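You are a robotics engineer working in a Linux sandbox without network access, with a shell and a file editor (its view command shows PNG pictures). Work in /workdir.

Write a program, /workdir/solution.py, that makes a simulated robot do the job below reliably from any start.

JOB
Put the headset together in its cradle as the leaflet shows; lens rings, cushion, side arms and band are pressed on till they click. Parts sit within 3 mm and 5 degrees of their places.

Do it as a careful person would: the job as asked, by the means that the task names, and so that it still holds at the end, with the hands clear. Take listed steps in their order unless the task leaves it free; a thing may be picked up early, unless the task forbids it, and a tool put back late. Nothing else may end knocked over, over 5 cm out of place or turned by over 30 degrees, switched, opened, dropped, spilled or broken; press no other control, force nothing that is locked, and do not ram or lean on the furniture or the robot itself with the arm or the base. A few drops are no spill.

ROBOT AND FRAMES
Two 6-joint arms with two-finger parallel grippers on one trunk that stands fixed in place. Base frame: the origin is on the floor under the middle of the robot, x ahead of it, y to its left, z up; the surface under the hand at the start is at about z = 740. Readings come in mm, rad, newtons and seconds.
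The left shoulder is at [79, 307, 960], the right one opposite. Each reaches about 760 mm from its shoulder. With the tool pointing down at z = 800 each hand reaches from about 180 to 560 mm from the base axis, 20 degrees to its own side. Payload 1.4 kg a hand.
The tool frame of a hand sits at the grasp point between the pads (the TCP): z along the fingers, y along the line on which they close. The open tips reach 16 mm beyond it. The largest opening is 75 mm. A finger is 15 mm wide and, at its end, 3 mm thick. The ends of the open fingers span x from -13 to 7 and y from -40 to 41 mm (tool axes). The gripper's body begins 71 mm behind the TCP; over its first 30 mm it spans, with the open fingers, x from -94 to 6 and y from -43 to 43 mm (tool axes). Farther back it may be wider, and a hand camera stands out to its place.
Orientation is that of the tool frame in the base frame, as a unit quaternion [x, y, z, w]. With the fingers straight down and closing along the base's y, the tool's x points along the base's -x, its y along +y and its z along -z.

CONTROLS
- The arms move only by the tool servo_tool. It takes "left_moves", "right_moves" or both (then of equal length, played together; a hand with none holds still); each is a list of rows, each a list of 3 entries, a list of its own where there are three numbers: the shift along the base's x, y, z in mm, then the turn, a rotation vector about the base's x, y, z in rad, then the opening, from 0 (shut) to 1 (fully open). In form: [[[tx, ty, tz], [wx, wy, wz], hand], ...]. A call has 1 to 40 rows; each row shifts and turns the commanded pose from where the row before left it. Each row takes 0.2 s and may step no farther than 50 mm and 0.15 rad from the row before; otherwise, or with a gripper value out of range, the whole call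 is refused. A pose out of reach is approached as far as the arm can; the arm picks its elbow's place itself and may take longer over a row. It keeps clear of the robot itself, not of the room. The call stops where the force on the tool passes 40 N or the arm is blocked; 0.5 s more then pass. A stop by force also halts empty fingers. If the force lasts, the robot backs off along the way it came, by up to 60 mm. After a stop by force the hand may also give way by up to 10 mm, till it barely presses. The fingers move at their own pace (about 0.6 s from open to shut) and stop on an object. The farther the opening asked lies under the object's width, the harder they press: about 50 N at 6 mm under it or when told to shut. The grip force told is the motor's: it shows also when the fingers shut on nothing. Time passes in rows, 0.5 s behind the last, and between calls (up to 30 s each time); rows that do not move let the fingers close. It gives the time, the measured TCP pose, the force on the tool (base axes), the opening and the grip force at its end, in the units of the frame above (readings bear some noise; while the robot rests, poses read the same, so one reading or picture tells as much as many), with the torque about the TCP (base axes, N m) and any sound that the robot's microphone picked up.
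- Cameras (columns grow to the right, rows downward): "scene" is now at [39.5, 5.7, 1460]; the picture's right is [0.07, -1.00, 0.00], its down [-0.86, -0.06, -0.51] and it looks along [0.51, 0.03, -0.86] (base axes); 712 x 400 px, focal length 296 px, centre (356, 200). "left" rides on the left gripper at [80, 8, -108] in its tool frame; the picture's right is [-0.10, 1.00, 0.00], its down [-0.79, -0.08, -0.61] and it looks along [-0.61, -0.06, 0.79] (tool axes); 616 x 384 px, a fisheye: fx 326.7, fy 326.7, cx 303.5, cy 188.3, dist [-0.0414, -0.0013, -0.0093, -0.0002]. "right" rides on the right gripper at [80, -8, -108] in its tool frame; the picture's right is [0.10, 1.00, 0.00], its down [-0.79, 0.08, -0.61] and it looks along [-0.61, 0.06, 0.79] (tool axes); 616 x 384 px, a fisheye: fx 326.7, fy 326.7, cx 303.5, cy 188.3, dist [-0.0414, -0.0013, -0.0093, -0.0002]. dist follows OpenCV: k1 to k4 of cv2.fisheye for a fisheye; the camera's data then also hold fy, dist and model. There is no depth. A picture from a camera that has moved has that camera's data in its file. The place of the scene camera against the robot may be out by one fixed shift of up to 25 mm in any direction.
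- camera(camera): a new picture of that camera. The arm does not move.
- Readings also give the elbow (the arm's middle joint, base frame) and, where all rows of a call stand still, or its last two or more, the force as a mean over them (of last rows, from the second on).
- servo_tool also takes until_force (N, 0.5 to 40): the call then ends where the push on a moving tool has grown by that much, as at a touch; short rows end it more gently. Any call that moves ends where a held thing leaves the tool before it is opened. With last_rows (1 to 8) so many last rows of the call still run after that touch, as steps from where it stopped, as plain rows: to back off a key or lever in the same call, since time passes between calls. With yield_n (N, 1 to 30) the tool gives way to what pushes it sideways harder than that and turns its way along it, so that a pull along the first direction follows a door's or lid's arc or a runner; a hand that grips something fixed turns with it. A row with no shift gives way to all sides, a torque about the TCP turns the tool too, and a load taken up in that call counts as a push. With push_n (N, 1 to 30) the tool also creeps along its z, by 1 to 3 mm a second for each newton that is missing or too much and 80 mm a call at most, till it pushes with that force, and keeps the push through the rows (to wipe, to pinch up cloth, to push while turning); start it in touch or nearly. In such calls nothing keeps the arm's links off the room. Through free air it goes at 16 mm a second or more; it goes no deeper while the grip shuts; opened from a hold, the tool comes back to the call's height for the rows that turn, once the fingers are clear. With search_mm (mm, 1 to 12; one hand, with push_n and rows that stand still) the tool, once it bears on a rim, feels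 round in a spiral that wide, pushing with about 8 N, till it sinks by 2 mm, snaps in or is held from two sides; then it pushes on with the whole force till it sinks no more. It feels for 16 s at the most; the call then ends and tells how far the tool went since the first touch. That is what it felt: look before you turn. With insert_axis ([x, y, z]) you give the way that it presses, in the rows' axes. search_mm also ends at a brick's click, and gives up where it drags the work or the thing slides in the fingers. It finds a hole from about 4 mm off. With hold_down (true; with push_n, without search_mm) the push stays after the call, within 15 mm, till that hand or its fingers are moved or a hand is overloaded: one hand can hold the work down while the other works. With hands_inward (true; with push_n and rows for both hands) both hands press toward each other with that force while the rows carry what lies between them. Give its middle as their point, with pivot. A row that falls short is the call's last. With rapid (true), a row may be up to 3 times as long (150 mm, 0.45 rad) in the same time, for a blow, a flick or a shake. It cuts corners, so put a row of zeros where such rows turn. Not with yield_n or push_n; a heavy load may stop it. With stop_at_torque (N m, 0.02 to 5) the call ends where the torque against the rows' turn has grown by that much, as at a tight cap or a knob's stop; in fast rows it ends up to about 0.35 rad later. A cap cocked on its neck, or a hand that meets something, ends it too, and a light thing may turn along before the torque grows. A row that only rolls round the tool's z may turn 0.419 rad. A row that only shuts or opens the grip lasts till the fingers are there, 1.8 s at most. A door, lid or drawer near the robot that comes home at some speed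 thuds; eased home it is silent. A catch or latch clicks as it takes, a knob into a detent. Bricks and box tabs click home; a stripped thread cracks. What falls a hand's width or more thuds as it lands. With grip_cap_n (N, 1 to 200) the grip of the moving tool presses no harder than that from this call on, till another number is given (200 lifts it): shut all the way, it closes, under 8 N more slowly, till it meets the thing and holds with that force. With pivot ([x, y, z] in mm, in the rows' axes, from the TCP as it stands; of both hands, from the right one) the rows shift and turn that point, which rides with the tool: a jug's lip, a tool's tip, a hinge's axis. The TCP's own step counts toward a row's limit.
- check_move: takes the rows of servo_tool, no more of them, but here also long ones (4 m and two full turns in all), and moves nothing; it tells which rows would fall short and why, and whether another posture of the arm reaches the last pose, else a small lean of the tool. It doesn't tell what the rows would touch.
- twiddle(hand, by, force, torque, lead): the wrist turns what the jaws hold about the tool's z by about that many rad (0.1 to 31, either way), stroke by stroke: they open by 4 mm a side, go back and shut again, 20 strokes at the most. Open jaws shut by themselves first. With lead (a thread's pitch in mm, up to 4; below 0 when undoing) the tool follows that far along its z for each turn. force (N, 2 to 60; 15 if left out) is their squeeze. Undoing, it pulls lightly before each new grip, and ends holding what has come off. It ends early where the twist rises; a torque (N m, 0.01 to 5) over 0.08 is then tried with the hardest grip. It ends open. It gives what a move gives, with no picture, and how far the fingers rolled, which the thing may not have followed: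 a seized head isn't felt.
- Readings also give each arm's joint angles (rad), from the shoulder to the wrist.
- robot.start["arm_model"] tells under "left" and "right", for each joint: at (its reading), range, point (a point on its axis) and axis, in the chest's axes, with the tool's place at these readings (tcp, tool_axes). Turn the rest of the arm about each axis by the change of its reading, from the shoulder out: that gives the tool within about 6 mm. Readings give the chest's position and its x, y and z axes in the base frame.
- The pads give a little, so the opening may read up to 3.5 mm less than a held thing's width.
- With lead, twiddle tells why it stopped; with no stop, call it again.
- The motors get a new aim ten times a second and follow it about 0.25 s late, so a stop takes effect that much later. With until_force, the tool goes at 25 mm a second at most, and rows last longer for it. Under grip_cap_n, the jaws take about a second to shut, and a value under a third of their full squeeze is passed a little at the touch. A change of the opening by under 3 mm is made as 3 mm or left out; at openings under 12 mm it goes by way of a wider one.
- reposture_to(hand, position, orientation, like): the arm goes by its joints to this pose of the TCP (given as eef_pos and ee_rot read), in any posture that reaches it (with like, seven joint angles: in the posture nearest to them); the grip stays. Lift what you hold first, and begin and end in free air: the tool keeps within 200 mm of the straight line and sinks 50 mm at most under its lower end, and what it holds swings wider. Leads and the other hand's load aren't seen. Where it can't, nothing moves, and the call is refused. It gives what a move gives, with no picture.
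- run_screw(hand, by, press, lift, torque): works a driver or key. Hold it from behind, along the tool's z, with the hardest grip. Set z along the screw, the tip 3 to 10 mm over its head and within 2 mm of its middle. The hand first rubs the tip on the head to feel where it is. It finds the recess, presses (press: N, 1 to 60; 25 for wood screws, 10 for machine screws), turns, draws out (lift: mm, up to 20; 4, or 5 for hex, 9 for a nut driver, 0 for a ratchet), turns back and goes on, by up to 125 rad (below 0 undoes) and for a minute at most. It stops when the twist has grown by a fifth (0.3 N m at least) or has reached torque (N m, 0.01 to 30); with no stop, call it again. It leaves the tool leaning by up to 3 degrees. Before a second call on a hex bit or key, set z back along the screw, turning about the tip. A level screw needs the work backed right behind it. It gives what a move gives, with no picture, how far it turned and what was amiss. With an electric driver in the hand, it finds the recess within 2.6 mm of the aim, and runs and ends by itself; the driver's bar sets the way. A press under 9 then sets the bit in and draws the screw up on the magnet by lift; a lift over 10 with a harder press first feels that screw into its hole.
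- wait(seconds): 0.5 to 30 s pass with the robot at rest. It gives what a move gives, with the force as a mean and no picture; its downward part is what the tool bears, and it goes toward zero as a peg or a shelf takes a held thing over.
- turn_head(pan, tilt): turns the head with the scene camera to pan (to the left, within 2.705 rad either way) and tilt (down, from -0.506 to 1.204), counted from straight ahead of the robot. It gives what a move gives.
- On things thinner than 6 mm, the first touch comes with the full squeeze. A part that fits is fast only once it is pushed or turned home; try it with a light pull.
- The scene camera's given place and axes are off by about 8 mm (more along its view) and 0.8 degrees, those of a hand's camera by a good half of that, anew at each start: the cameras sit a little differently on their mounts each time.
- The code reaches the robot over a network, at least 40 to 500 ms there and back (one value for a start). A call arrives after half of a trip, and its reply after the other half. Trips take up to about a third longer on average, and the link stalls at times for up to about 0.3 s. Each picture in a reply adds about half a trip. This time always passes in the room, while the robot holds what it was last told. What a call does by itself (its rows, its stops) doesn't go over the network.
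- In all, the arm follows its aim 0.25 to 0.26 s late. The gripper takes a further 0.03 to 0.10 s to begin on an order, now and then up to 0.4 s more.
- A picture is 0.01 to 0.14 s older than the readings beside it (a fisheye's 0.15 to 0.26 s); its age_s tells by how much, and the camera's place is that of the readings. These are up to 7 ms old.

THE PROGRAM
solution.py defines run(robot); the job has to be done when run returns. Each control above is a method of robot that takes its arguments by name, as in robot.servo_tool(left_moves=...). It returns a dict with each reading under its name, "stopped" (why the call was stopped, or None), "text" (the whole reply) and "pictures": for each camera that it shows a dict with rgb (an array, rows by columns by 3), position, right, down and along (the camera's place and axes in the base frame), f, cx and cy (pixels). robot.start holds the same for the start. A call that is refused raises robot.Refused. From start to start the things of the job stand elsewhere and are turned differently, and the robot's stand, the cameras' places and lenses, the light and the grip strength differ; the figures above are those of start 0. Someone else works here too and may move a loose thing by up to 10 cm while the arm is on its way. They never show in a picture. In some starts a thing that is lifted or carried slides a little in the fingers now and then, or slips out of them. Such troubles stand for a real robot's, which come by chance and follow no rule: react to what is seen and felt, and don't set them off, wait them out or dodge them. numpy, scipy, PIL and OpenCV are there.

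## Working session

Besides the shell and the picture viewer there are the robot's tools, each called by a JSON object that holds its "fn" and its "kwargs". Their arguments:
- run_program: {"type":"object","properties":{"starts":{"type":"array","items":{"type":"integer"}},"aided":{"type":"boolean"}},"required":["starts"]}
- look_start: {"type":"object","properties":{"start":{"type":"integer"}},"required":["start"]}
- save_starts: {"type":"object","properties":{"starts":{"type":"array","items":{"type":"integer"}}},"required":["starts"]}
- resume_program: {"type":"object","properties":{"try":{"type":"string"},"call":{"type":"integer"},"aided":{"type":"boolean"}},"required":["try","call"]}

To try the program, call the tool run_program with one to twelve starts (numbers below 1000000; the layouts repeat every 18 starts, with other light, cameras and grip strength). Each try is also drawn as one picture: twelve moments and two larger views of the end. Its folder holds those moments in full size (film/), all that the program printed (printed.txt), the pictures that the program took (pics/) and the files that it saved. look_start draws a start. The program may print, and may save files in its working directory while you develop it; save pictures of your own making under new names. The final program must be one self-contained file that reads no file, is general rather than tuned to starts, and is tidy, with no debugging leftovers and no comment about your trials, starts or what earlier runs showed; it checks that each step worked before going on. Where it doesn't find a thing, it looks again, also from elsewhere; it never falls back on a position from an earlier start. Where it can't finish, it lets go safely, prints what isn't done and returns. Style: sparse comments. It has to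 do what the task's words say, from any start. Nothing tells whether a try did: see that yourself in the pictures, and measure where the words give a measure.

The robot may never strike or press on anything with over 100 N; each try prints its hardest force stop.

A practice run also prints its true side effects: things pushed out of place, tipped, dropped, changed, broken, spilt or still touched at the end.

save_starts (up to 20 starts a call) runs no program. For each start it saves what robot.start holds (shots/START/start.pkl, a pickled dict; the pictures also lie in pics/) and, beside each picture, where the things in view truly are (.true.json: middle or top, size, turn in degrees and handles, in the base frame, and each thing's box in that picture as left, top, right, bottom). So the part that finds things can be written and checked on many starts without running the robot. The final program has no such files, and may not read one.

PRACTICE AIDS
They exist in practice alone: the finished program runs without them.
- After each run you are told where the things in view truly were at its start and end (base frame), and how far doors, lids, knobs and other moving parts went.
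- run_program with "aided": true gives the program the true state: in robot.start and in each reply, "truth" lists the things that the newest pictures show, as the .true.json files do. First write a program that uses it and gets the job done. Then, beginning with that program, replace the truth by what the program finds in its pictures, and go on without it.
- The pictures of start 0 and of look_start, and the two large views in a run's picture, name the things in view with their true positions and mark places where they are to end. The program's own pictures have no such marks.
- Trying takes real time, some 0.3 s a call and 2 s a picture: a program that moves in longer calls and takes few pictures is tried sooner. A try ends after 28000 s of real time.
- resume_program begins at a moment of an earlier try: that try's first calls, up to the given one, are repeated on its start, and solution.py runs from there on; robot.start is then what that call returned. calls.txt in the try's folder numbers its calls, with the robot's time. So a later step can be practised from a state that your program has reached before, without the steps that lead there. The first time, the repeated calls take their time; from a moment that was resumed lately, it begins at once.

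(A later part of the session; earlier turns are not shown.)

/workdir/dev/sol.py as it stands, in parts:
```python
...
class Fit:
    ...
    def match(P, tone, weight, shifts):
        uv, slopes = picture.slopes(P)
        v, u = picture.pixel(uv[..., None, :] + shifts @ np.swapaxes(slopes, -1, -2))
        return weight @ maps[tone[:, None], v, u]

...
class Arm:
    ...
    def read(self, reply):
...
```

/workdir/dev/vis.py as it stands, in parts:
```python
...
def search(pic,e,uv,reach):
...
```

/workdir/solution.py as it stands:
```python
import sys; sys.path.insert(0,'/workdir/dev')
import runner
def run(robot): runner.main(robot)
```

```bash
cd /workdir && W=190 ./nv 051_start420019 141 'hunt|settle|study|find' | head -42; sed -n 383,596p src/f_job.py | sed -n '/def leaning/,$p'
```

```text
[142] refound slotted block [2.8 -1.8 0.7]
[142] side arm left 5.21 63 0 direct
[145] close 0.98
[152] at grasp [-0.5 0 -1.1 0.3 -0.1 -0.2] [2.0, -2.4, -0.5]
[153] width 23.30 24.10 [-0.2 1.4 0.8 0.6 0.2 -0.1]
[154] == checkpoint held 507s real, 38s cpu
[155] lookouts 36 [4 3 2 0] [1.2 1.3 2.5 2.6]
[156] watching [75.4 -226.2 122.9]
[158] seen [3.7 -4.7 78 -0.8 -0.5 0.3] 0.71/103 0.74/87 blur 0.85 [-1.5 1 2.7 -0.6 -0.4 0.5]
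[162] seen [1.7 0.9 33.1 0.1 -0.1 0.3] 0.79/105 0.74/87 blur 0.67 [-0.2 0 0.7 -0.4 0 -0.2]
[163] before [-0.2 -0.7 26.8 -0.1 0.3 -0 ]
[167] seen [-0.1 0.4 15 0.4 0.2 1 ] 0.86/102 0.68/56 blur 0.66 [0.2 0.1 -0.2 -0.8 0.5 -0.4]
[167] lean 8.05 2 [-0.1 0.4 15 0.4 0.2 1 ] [0.8, 0.3, 0.4]
[167] lean 8.05 2 [-0.1 0.4 15 0.4 0.2 1 ] [0.8, 0.3, 0.4]
[168] lean 2.02 2 [0.9 0.3 9 -0 0 0.3] [-2.6, -2.3, 0.8]
[168] lean 2.02 2 [0.9 0.3 9 -0 0 0.3] [-2.6, -2.3, 0.8]
[171] seen [0.2 0.1 7.7 -0.3 0.2 1.1] 0.74/68 0.65/59 blur 0.72 [-0.1 -0.1 0.1 -0.4 -0.1 -0.3]
[171] lean 0.70 2 [0.2 0.1 7.7 -0.3 0.2 1.1] [1.9, 0.6, 2.7]
[171] lean 0.70 2 [0.2 0.1 7.7 -0.3 0.2 1.1] [1.9, 0.6, 2.7]
[174] seen [0 -0.1 7.3 -0.5 0 1.3] 0.78/73 0.68/57 blur 0.73 [0 0 -0.2 -0.2 -0 -0.1]
[174] lean 0.34 5 [0 -0.1 7.3 -0.5 0 1.3] [0.0, -1.1, 3.4]
[174] lean 0.34 2 [0 -0.1 7.3 -0.5 0 1.3] [0.0, -1.1, 3.4]
[177] seen [-0.1 -0.4 6.7 -0.7 0.3 1.2] 0.80/72 0.73/56 blur 0.75 [-0 0.1 0 -0 -0.1 0 ]
[177] lean 0 8 [-0.1 -0.4 6.7 -0.7 0.3 1.2] [-4.5, -1.5, 1.0]
[177] lean 0 2 [-0.1 -0.4 6.7 -0.7 0.3 1.2] [-4.5, -1.5, 1.0]
[178] heard snap
[180] seen [-0.6 -1.6 0.4 -0.7 0.3 0.5] 0.75/64 0.70/52 blur 0.84 [-0.5 -0.2 0.9 0.3 -0.7 -0 ]
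[180] lean 0 21 [-0.6 -1.6 0.4 -0.7 0.3 0.5] [1.8, -2.3, 0.8]
[180] lean 0 0.50 [-0.6 -1.6 0.4 -0.7 0.3 0.5] [1.8, -2.3, 0.8]
[181] heard pop
[182] heard snap
[182] opened [0.7 -2 1.7 -0.5 -0 0.2]
[183] !! left [left hand out of reach, approached as far as the arm can: row 10 (row 10: joint 4 at its end (1 is at the shoulder); short by 8.0 mm and 0.017 rad)] None 31.10
[183] == checkpoint next 664s real, 53s cpu
[186] refound slotted block [1.5 -2.4 -2.9]
[186] side arm right 3.23 63 0 direct
[189] close 0.99
[192] at grasp [0.3 -0.1 0.3 0 -0 0.1] [-3.6, -1.6, 1.0]
[193] width 23.30 24.10 [0.4 -0.5 0.4 -0 0.1 -0.1]
[194] == checkpoint held 692s real, 54s cpu
[195] lookouts 36 [11 3 8 0] [0.2 0.7 1.1 1.4]
[196] watching [68.4 230.1 124.7]
    def leaning(self, height, force, aside=0.):
        T = nudge(self.goal(height), np.r_[np.broadcast_to(aside, 2), 0, 0, 0, 0])
        note('   lean', height, force, self.show(), self.arm.reply[self.arm.name + '_contact_force'])
        return self.arm.leaning(T @ inv(self.part.local), -force * UP, T[:3, 3])

    def land(self):
        arm, engage = self.arm, self.engage
        guides = apply(self.part.local, self.handling.guides)
        arm.line(self.above(engage + 7), 5)
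        arm.settle(self.above(engage + 7), guides, 2, 3, 2)
        self.sight()
        arm.settle(self.above(engage + 4.5), guides, 1, 2.5, 4)
        note('   before', self.show())
        sag = arm.sag
        arm.line(self.above(engage - 6), 2)
        arm.sag = sag
        arm.push(arm.command, 0.015)

    def lower(self):
        """Works the part down as far as it goes without force; False if it isn't in its guides."""
        force, last, inside = 2, np.inf, False
        for _ in range(6):
            seen = self.look(loaded=True)
            beside, height = self.miss()
            inside = inside or beside < 3 and height < self.engage - 5
            entering = seen and beside < (3.5 if height > self.engage - 6 else 6) and height < self.engage - 1.2
            if not inside and not entering:
                return False
            if height < 3:
                return True
            force += 3 * (height > last - 2)
            if force > 8:
                break
            last, aside = height, -3 * gap(self.goal(), self.part.pose)[:2] * (height > self.engage - 5)
            for _ in range(4):
                low = max(height - 7, 0)
                self.arm.push(self.leaning(low, force, aside), 0.01 + 0.006 * force, self.leaning(low, 2))
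                before, height, aside = height, self.miss()[1], 0.
                if height < 3 or height > before - 3:
                    break
        return inside

    def press(self):
        for force in (3,) if not self.clicks else (21,) if self.part.kind is CUSHION else (21, 27, 33):
            self.arm.push(self.leaning(0, force), 0.03, self.leaning(0, 0.5))
            if self.arm.sounds:
                break

    def release(self):
        arm, part = self.arm, self.part
        arm.held = None
        arm.grip(arm.width + 8)
        note('  opened', self.show())
        part.parent, part.local = self.base, self.seat
        arm.line(withdrawn(part.kind, part.pose, arm.tool.pose), 6)

    def seated(self):
        bench, part = self.bench, self.part
        for _ in range(2):
            part.local = self.seat
            fit = bench.study([bench.picture(arm) for arm in self.watchers], self.watchers, {part: spread(2, 2)})
            share, count = fit.support([part])
            beside, height = self.miss()
            note('  after', self.show(), share, int(count))
            seen, upright = share > 0.55 and count > 15, part.pose[2, 2] > np.cos(3 * DEG)
            if seen and upright and beside < 2.5 and height < (2 if self.final else 3.5):
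                return True
            self.watch()
        return False

    def run(self):
        arm, part, bench = self.arm, self.part, self.bench
        bench.travel(arm, arm.aim(self.above(self.handling.hover)))
        self.lookouts = self.plan_lookouts()
        self.watch()
        self.sight()
        arm.settle(self.above(self.handling.hover), apply(part.local, self.handling.guides), 4, 6, 3)
        stalls = 0
        for attempt in range(6):
            if attempt in (2, 4):
                self.watch(140)
            self.land()
            down = self.lower() or arm.sounds
            beside, height = self.miss()
            if down or not arm.lift(self.engage + 7 - height):
                return self.finish()
            stalls += beside < 1.5 and 5.5 < height < 7.6
            if part.kind is RING and part in bench.ever_fallen and stalls > 1:
                part.local = part.local @ RING.flip
                raise Trouble('the lens ring rests on its lens, so it is upside down')
            note('  -- again')
        raise Trouble(f'the {part.kind.name} would not go on')

    def finish(self):
        arm, part, bench = self.arm, self.part, self.bench
        self.press()
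        self.release()
        clicked = arm.sounds[-1:] == ['snap']
        if not clicked and not self.seated():
            bench.fallen = part
            raise Trouble(f'the {part.kind.name} does not sit in its place')
        if self.clicks and not clicked:
            raise Trouble(f'the {part.kind.name} did not click')
        if self.final or clicked:
            part.local = bench.seats[part] = self.seat
        else:
            bench.tried[arm, part] = 0.


# ---------------------------------------------------------------- the job

SOCKETS = [shift(x, 0, 30.4) for x in (-SOCKET, SOCKET)]
STEPS = [(RING, [shift(x, LENS[1], 54.7) for x in (-LENS[0], LENS[0])]),
         (SPACER, [shift(0, 0, 54.3)]),
         (CUSHION, [shift(0, 0, 67)]),
         (SIDE_ARM, SOCKETS),
         (BAND, [shift(0, 0, 30.4 + TONGUE)])]

# A way to take a part and carry it to a place on a base (None: the table), where the tool ends at aim.
Plan = namedtuple('Plan', 'cost arm part grasp tool skew aim base place final', defaults=[None] * 9)
```

```bash
cd /workdir && python3 - <<'E'
import glob,re,collections
early=collections.Counter(); tot=collections.Counter()
for r in ('034','038','044','045','046','050','051'):
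    for f in sorted(glob.glob(f'runs/{r}_*/notes.txt')):
        L=open(f).read().split('\n'); kind=None; snapped=False
        for l in L:
            m=re.match(r'\[\d+\] (lens ring|spacer|cushion|side arm|band) (left|right)',l)
            if m: kind=m.group(1); snapped=False; tot[kind]+=1; counted=False
            if 'heard' in l:
                if 'pop' in l: print(f,kind,l)
                if 'snap' in l: snapped=True
            if snapped and re.search(r'lean 0.00 21',l.replace('lean 0 21','lean 0.00 21')) and not counted: early[kind]+=1; counted=True
print(early,tot)
E
grep -h "heard" runs/0{34,38,44,45,46,50,51}_*/notes.txt | sed 's/^\[[0-9]*\] *//' | sort | uniq -c
```

```text
runs/051_start420019/notes.txt side arm [181]   heard pop
Counter({'side arm': 2}) Counter({'lens ring': 181, 'side arm': 171, 'cushion': 103, 'spacer': 94, 'band': 94})
      1 heard pop
    505 heard snap
```

```bash
cd /workdir && cmp dev/final.py dev/final_047.py && cp dev/final.py solution.py && md5sum solution.py && grep -c "" solution.py && grep -n "^import\|^from\|open(\|print(" solution.py && grep -n "#" solution.py | cut -c1-140
```

```text
2fdf779f4a8946f99200a58c9402e0d7  solution.py
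2111
2:import re
3:from collections import defaultdict, namedtuple
4:from itertools import chain, product
6:import cv2
7:import numpy as np
8:from scipy.linalg import block_diag
9:from scipy.spatial.transform import Rotation
2064:            print(trouble)
2109:        print('Not put on: ' + ', '.join(left))
2111:        print('The headset is together' + (' in its cradle.' if done else ', but may not sit right in its cradle.'))
21:# ---------------------------------------------------------------- poses
83:# ---------------------------------------------------------------- kinematics
124:# ---------------------------------------------------------------- shapes
126:# Each paint: its typical colour and the broad tone it belongs to.
247:# Sections of a finger: z, back edge, inner face, outer face.
328:# Other poses in which a part comes to rest on the table.
361:# ---------------------------------------------------------------- vision
363:# Mean and deviation of each tone's tints in a balanced picture.
586:                    # Blur and shade may swell or shrink a whole outline, which says nothing about its pose.
782:# ---------------------------------------------------------------- arms
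789:# The true tool is off its reading by joint offsets and a shift, by a part that varies with posture, and by play.
793:# The joints' stiffness (N mm per rad), and how far friction leaves them behind their command (rad).
812:# Spheres (x, y, z, radius) round the gripper's body, its camera and the wrist.
1105:# ---------------------------------------------------------------- grasps and views
1176:# Places on the visor's wall that a finger may push, with x pointing inward.
1250:# ---------------------------------------------------------------- the table and what is on it
1604:# ---------------------------------------------------------------- putting a part on
1796:# ---------------------------------------------------------------- the job
1805:# A way to take a part and carry it to a place on a base (None: the table), where the tool ends at aim.
```

{"fn": "run_program", "kwargs": {"starts": [172,173,174,175,176,177,178,179,180,181,182,183]}}

```text
start 172: the program ran to its end; ended at 650 s after 277 calls; force stops 0; side effects: none; picture: runs/052_start172/film.png
truly, at the start (base frame, mm): spacer frame middle [380.0, 255.0, 746.0], turned -104.0 degrees; lens ring middle [405.0, -109.0, 747.0], turned 50.0 degrees; side arm middle [481.0, -164.0, 807.0], turned -1.0 degrees; lens ring middle [497.0, -52.0, 747.0], turned 125.0 degrees; side arm middle [526.0, -164.0, 807.0], turned -1.0 degrees; face cushion middle [563.0, 450.0, 754.0], turned 89.0 degrees; battery band middle [459.0, -285.0, 798.0], turned 39.0 degrees; slotted block middle [504.0, -164.0, 752.0], turned -1.0 degrees; band rest middle [541.0, -256.0, 751.0], turned 6.0 degrees; headset visor middle [550.0, 120.0, 783.0], turned -90.0 degrees
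truly, at the end (base frame, mm): spacer frame middle [550.0, 119.0, 800.0], turned -90.0 degrees; lens ring middle [560.0, 151.0, 802.0], turned 48.0 degrees; side arm middle [549.0, 213.0, 832.0], turned 89.0 degrees; lens ring middle [560.0, 87.0, 802.0], turned 126.0 degrees; side arm middle [551.0, 25.0, 832.0], turned -88.0 degrees; face cushion middle [550.0, 119.0, 820.0], turned -90.0 degrees; battery band middle [550.0, 119.0, 919.0], turned 91.0 degrees
The headset is together in its cradle.

start 173: the program ran to its end; ended at 628 s after 273 calls; force stops 0; side effects: none; picture: runs/052_start173/film.png
truly, at the start (base frame, mm): spacer frame middle [359.0, 318.0, 746.0], turned -119.0 degrees; lens ring middle [334.0, -116.0, 747.0], turned -20.0 degrees; side arm middle [476.0, -5.0, 807.0], turned -28.0 degrees; lens ring middle [360.0, 102.0, 747.0], turned 158.0 degrees; side arm middle [516.0, -27.0, 807.0], turned -28.0 degrees; face cushion middle [559.0, 422.0, 754.0], turned 12.0 degrees; battery band middle [505.0, -285.0, 798.0], turned 81.0 degrees; slotted block middle [496.0, -16.0, 752.0], turned -28.0 degrees; band rest middle [561.0, -235.0, 751.0], turned -29.0 degrees; headset visor middle [500.0, 170.0, 783.0], turned -90.0 degrees
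truly, at the end (base frame, mm): spacer frame middle [500.0, 169.0, 800.0], turned -91.0 degrees; lens ring middle [509.0, 137.0, 802.0], turned -33.0 degrees; side arm middle [501.0, 263.0, 832.0], turned -91.0 degrees; lens ring middle [510.0, 201.0, 802.0], turned 110.0 degrees; side arm middle [499.0, 75.0, 832.0], turned -90.0 degrees; face cushion middle [500.0, 169.0, 820.0], turned -91.0 degrees; battery band middle [500.0, 169.0, 919.0], turned 89.0 degrees
the lens ring is no longer where it was
The headset is together in its cradle.

start 174: the program ran to its end; ended at 549 s after 241 calls; force stops 0; side effects: none; picture: runs/052_start174/film.png
truly, at the start (base frame, mm): spacer frame middle [444.0, 273.0, 746.0], turned -177.0 degrees; lens ring middle [309.0, -36.0, 747.0], turned -104.0 degrees; side arm middle [363.0, -221.0, 807.0], turned 11.0 degrees; lens ring middle [492.0, -90.0, 747.0], turned 127.0 degrees; side arm middle [407.0, -212.0, 807.0], turned 11.0 degrees; face cushion middle [362.0, 450.0, 754.0], turned 175.0 degrees; battery band middle [589.0, -352.0, 794.0], turned -126.0 degrees; slotted block middle [385.0, -217.0, 752.0], turned 11.0 degrees; band rest middle [480.0, -305.0, 751.0], turned 0.0 degrees; headset visor middle [500.0, 70.0, 783.0], turned -90.0 degrees
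truly, at the end (base frame, mm): spacer frame middle [499.0, 69.0, 800.0], turned -90.0 degrees; lens ring middle [509.0, 101.0, 802.0], turned -93.0 degrees; side arm middle [499.0, 163.0, 832.0], turned 90.0 degrees; lens ring middle [509.0, 37.0, 802.0], turned 157.0 degrees; side arm middle [499.0, -25.0, 832.0], turned -89.0 degrees; face cushion middle [499.0, 69.0, 820.0], turned -90.0 degrees; battery band middle [499.0, 69.0, 919.0], turned -90.0 degrees
The headset is together in its cradle.

start 175: the program ran to its end; ended at 644 s after 308 calls; force stops 0; side effects: none; picture: runs/052_start175/film.png
truly, at the start (base frame, mm): spacer frame middle [484.0, 305.0, 746.0], turned 161.0 degrees; lens ring middle [458.0, 143.0, 747.0], turned 152.0 degrees; side arm middle [468.0, -215.0, 807.0], turned -17.0 degrees; lens ring middle [397.0, -18.0, 747.0], turned 178.0 degrees; side arm middle [511.0, -228.0, 807.0], turned -17.0 degrees; face cushion middle [699.0, 381.0, 754.0], turned 141.0 degrees; battery band middle [549.0, -342.0, 798.0], turned 172.0 degrees
truly, at the end (base frame, mm): spacer frame middle [599.0, 69.0, 800.0], turned -90.0 degrees; lens ring middle [609.0, 101.0, 802.0], turned 121.0 degrees; side arm middle [599.0, -25.0, 832.0], turned -92.0 degrees; lens ring middle [609.0, 37.0, 802.0], turned -179.0 degrees; side arm middle [599.0, 163.0, 831.0], turned 90.0 degrees; face cushion middle [599.0, 69.0, 820.0], turned -90.0 degrees; battery band middle [599.0, 69.0, 919.0], turned -90.0 degrees
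the cushion did not click
The headset is together in its cradle.

start 176: the program ran to its end; ended at 644 s after 300 calls; force stops 0; side effects: none; picture: runs/052_start176/film.png
truly, at the start (base frame, mm): spacer frame middle [546.0, 252.0, 746.0], turned -11.0 degrees; lens ring middle [470.0, 95.0, 747.0], turned -167.0 degrees; side arm middle [450.0, -196.0, 807.0], turned -12.0 degrees; lens ring middle [433.0, -47.0, 747.0], turned 174.0 degrees; side arm middle [494.0, -205.0, 807.0], turned -12.0 degrees; face cushion middle [467.0, 446.0, 754.0], turned -117.0 degrees; battery band middle [682.0, -401.0, 798.0], turned 108.0 degrees; slotted block middle [472.0, -200.0, 752.0], turned -12.0 degrees
truly, at the end (base frame, mm): spacer frame middle [599.0, 69.0, 800.0], turned -90.0 degrees; lens ring middle [609.0, 37.0, 802.0], turned 179.0 degrees; side arm middle [599.0, 163.0, 832.0], turned 90.0 degrees; lens ring middle [609.0, 101.0, 802.0], turned 177.0 degrees; side arm middle [599.0, -25.0, 832.0], turned -90.0 degrees; face cushion middle [599.0, 69.0, 820.0], turned -90.0 degrees; battery band middle [599.0, 69.0, 919.0], turned 90.0 degrees
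the cushion is no longer where it was
the cushion did not click
The headset is together in its cradle.

start 177: the program ran to its end; ended at 590 s after 247 calls; force stops 0; side effects: none; picture: runs/052_start177/film.png
truly, at the start (base frame, mm): spacer frame middle [370.0, 372.0, 746.0], turned -175.0 degrees; lens ring middle [333.0, 193.0, 747.0], turned 153.0 degrees; side arm middle [496.0, -71.0, 807.0], turned 12.0 degrees; lens ring middle [365.0, -26.0, 747.0], turned 84.0 degrees; side arm middle [540.0, -62.0, 807.0], turned 12.0 degrees; face cushion middle [396.0, 540.0, 754.0], turned -139.0 degrees; battery band middle [560.0, -268.0, 798.0], turned 149.0 degrees; headset visor middle [500.0, 170.0, 783.0], turned -90.0 degrees; slotted block middle [518.0, -66.0, 752.0], turned 12.0 degrees; band rest middle [529.0, -192.0, 751.0], turned 2.0 degrees; leaflet middle [714.0, 165.0, 873.0], turned -83.0 degrees
truly, at the end (base frame, mm): spacer frame middle [499.0, 169.0, 800.0], turned -90.0 degrees; lens ring middle [509.0, 137.0, 802.0], turned -148.0 degrees; side arm middle [500.0, 263.0, 832.0], turned 90.0 degrees; lens ring middle [510.0, 201.0, 802.0], turned 85.0 degrees; side arm middle [499.0, 75.0, 832.0], turned 89.0 degrees; face cushion middle [499.0, 169.0, 820.0], turned -90.0 degrees; battery band middle [499.0, 169.0, 919.0], turned -90.0 degrees
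the lens ring is no longer where it was
The headset is together in its cradle.

start 178: the program ran to its end; ended at 512 s after 234 calls; force stops 0; side effects: none; picture: runs/052_start178/film.png
truly, at the start (base frame, mm): spacer frame middle [459.0, 261.0, 746.0], turned -20.0 degrees; lens ring middle [347.0, -26.0, 747.0], turned 130.0 degrees; side arm middle [400.0, -197.0, 807.0], turned -15.0 degrees; lens ring middle [539.0, -96.0, 747.0], turned -40.0 degrees; side arm middle [443.0, -208.0, 807.0], turned -15.0 degrees; face cushion middle [512.0, 427.0, 754.0], turned -27.0 degrees; battery band middle [511.0, -400.0, 798.0], turned -130.0 degrees; slotted block middle [422.0, -203.0, 752.0], turned -15.0 degrees; band rest middle [480.0, -305.0, 751.0], turned 0.0 degrees; headset visor middle [500.0, 70.0, 783.0], turned -90.0 degrees
truly, at the end (base frame, mm): spacer frame middle [499.0, 70.0, 800.0], turned -90.0 degrees; lens ring middle [509.0, 102.0, 802.0], turned 131.0 degrees; side arm middle [499.0, 164.0, 832.0], turned -90.0 degrees; lens ring middle [509.0, 38.0, 802.0], turned 4.0 degrees; side arm middle [499.0, -24.0, 832.0], turned -90.0 degrees; face cushion middle [499.0, 70.0, 820.0], turned -90.0 degrees; battery band middle [499.0, 70.0, 919.0], turned -90.0 degrees
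The headset is together in its cradle.

start 179: the program ran to its end; ended at 678 s after 288 calls; force stops 0; side effects: none; picture: runs/052_start179/film.png
truly, at the start (base frame, mm): spacer frame middle [369.0, 193.0, 746.0], turned 83.0 degrees; lens ring middle [354.0, -97.0, 747.0], turned 66.0 degrees; side arm middle [471.0, -132.0, 807.0], turned 21.0 degrees; lens ring middle [603.0, -77.0, 747.0], turned 2.0 degrees; side arm middle [513.0, -116.0, 807.0], turned 21.0 degrees; face cushion middle [467.0, 413.0, 754.0], turned 14.0 degrees; battery band middle [394.0, -383.0, 794.0], turned -171.0 degrees; headset visor middle [500.0, 70.0, 783.0], turned -90.0 degrees; band rest middle [396.0, -325.0, 751.0], turned 26.0 degrees; slotted block middle [492.0, -124.0, 752.0], turned 21.0 degrees
truly, at the end (base frame, mm): spacer frame middle [499.0, 68.0, 800.0], turned -90.0 degrees; lens ring middle [509.0, 101.0, 802.0], turned 58.0 degrees; side arm middle [500.0, 163.0, 832.0], turned 90.0 degrees; lens ring middle [509.0, 37.0, 802.0], turned -11.0 degrees; side arm middle [499.0, -25.0, 832.0], turned 90.0 degrees; face cushion middle [499.0, 69.0, 820.0], turned -90.0 degrees; battery band middle [499.0, 69.0, 919.0], turned -90.0 degrees
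the cushion did not click
The headset is together in its cradle.

start 180: the program ran to its end; ended at 695 s after 298 calls; force stops 0; side effects: none; picture: runs/052_start180/film.png
truly, at the start (base frame, mm): spacer frame middle [436.0, 202.0, 746.0], turned 10.0 degrees; lens ring middle [386.0, -210.0, 747.0], turned 65.0 degrees; side arm middle [475.0, -214.0, 807.0], turned 24.0 degrees; lens ring middle [607.0, -246.0, 747.0], turned 18.0 degrees; side arm middle [516.0, -196.0, 807.0], turned 24.0 degrees; face cushion middle [434.0, 383.0, 754.0], turned 141.0 degrees; battery band middle [618.0, -498.0, 794.0], turned 72.0 degrees; slotted block middle [496.0, -205.0, 752.0], turned 24.0 degrees; headset visor middle [500.0, -30.0, 783.0], turned -90.0 degrees; band rest middle [608.0, -432.0, 751.0], turned -28.0 degrees
truly, at the end (base frame, mm): spacer frame middle [499.0, -31.0, 800.0], turned -90.0 degrees; lens ring middle [509.0, -62.0, 802.0], turned 32.0 degrees; side arm middle [499.0, 64.0, 832.0], turned 91.0 degrees; lens ring middle [509.0, 2.0, 802.0], turned 47.0 degrees; side arm middle [499.0, -124.0, 832.0], turned 90.0 degrees; face cushion middle [499.0, -30.0, 820.0], turned -90.0 degrees; battery band middle [499.0, -30.0, 919.0], turned 90.0 degrees
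the cushion slipped out of the fingers
The headset is together in its cradle.

start 181: the program ran to its end; ended at 638 s after 297 calls; force stops 0; side effects: none; picture: runs/052_start181/film.png
truly, at the start (base frame, mm): spacer frame middle [351.0, -53.0, 746.0], turned -92.0 degrees; lens ring middle [621.0, -136.0, 747.0], turned -32.0 degrees; side arm middle [460.0, -229.0, 807.0], turned 12.0 degrees; lens ring middle [355.0, -297.0, 747.0], turned -76.0 degrees; side arm middle [504.0, -220.0, 807.0], turned 12.0 degrees; face cushion middle [455.0, 264.0, 754.0], turned -122.0 degrees; battery band middle [437.0, -428.0, 798.0], turned 29.0 degrees; slotted block middle [482.0, -224.0, 752.0], turned 12.0 degrees; band rest middle [522.0, -415.0, 751.0], turned 8.0 degrees; headset visor middle [500.0, -30.0, 783.0], turned -90.0 degrees
truly, at the end (base frame, mm): spacer frame middle [500.0, -31.0, 800.0], turned -91.0 degrees; lens ring middle [510.0, 1.0, 802.0], turned -2.0 degrees; side arm middle [501.0, 63.0, 832.0], turned 88.0 degrees; lens ring middle [509.0, -63.0, 802.0], turned -91.0 degrees; side arm middle [498.0, -125.0, 832.0], turned 90.0 degrees; face cushion middle [500.0, -31.0, 820.0], turned -91.0 degrees; battery band middle [500.0, -31.0, 919.0], turned 89.0 degrees
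the cushion did not click
The headset is together in its cradle.

start 182: the program ran to its end; ended at 549 s after 241 calls; force stops 0; side effects: none; picture: runs/052_start182/film.png
truly, at the start (base frame, mm): spacer frame middle [568.0, 189.0, 746.0], turned -175.0 degrees; lens ring middle [360.0, 39.0, 747.0], turned 110.0 degrees; side arm middle [358.0, -235.0, 807.0], turned 23.0 degrees; lens ring middle [561.0, -260.0, 747.0], turned -85.0 degrees; side arm middle [400.0, -217.0, 807.0], turned 23.0 degrees; face cushion middle [572.0, 365.0, 754.0], turned -1.0 degrees; battery band middle [511.0, -438.0, 794.0], turned 88.0 degrees; slotted block middle [379.0, -226.0, 752.0], turned 23.0 degrees; band rest middle [540.0, -377.0, 751.0], turned 20.0 degrees; headset visor middle [500.0, 20.0, 783.0], turned -90.0 degrees
truly, at the end (base frame, mm): spacer frame middle [499.0, 19.0, 800.0], turned -90.0 degrees; lens ring middle [509.0, 51.0, 802.0], turned 126.0 degrees; side arm middle [499.0, -75.0, 832.0], turned 91.0 degrees; lens ring middle [509.0, -13.0, 802.0], turned -57.0 degrees; side arm middle [499.0, 113.0, 832.0], turned 91.0 degrees; face cushion middle [499.0, 19.0, 820.0], turned -90.0 degrees; battery band middle [499.0, 19.0, 919.0], turned -90.0 degrees
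The headset is together in its cradle.

start 183: the program ran to its end; ended at 632 s after 275 calls; force stops 0; side effects: none; picture: runs/052_start183/film.png
truly, at the start (base frame, mm): spacer frame middle [377.0, 256.0, 746.0], turned 10.0 degrees; lens ring middle [360.0, 43.0, 747.0], turned -122.0 degrees; side arm middle [482.0, -81.0, 807.0], turned 1.0 degrees; lens ring middle [353.0, -172.0, 747.0], turned 175.0 degrees; side arm middle [527.0, -80.0, 807.0], turned 1.0 degrees; face cushion middle [398.0, 457.0, 754.0], turned 59.0 degrees; battery band middle [596.0, -338.0, 794.0], turned 83.0 degrees; slotted block middle [505.0, -81.0, 752.0], turned 1.0 degrees; band rest middle [512.0, -286.0, 751.0], turned -1.0 degrees; headset visor middle [500.0, 70.0, 783.0], turned -90.0 degrees
truly, at the end (base frame, mm): spacer frame middle [499.0, 69.0, 800.0], turned -91.0 degrees; lens ring middle [510.0, 101.0, 802.0], turned 128.0 degrees; side arm middle [501.0, 163.0, 832.0], turned -92.0 degrees; lens ring middle [509.0, 37.0, 802.0], turned -178.0 degrees; side arm middle [498.0, -25.0, 832.0], turned -90.0 degrees; face cushion middle [500.0, 69.0, 820.0], turned -91.0 degrees; battery band middle [500.0, 69.0, 919.0], turned 89.0 degrees
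the lens ring is no longer where it was
The headset is together in its cradle.
```

```bash
cd /workdir && python3 - <<'E'
import glob,cv2,numpy as np
ims=[]
for r in sorted(glob.glob('runs/047_*')+glob.glob('runs/052_*')):
    im=cv2.imread(sorted(glob.glob(r+'/film/11_*'))[0]); h,w=im.shape[:2]
    im=cv2.resize(im[int(.08*h):int(.85*h),int(.15*w):int(.85*w)],(360,222),interpolation=cv2.INTER_AREA)
    cv2.putText(im,r[-3:],(4,18),0,0.6,(0,255,255),2); ims.append(im)
cv2.imwrite('pics/ends.png',np.vstack([np.hstack(ims[i:i+4]) for i in range(0,24,4)]))
E
cat runs/047_*/printed.txt runs/052_*/printed.txt | sort | uniq -c; for r in runs/047_start148 runs/052_start183; do cmp $r/solution.py solution.py && echo same; done
```

```text
     24 The headset is together in its cradle.
      1 the band is no longer where it was
      2 the band slipped out of the fingers
      6 the cushion did not click
      2 the cushion is no longer where it was
      1 the cushion slipped out of the fingers
      4 the lens ring is no longer where it was
same
same
```

View /workdir/pics/ends.png

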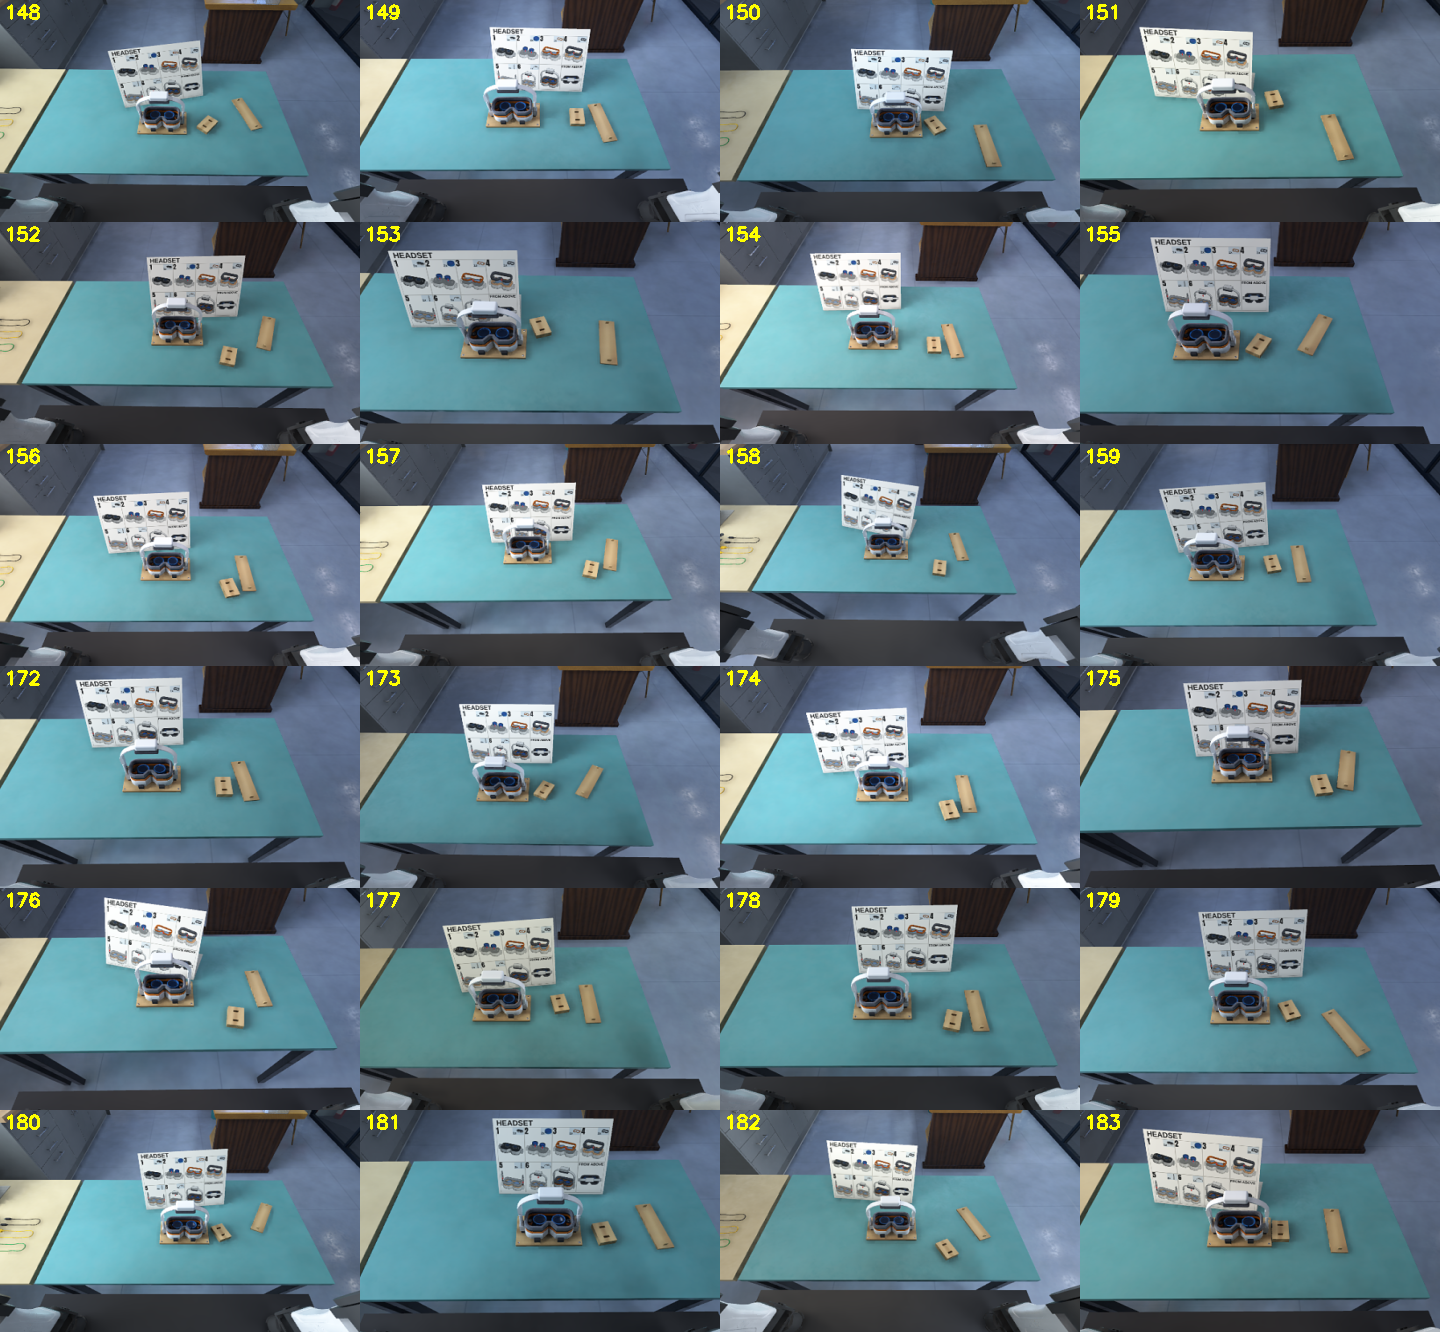

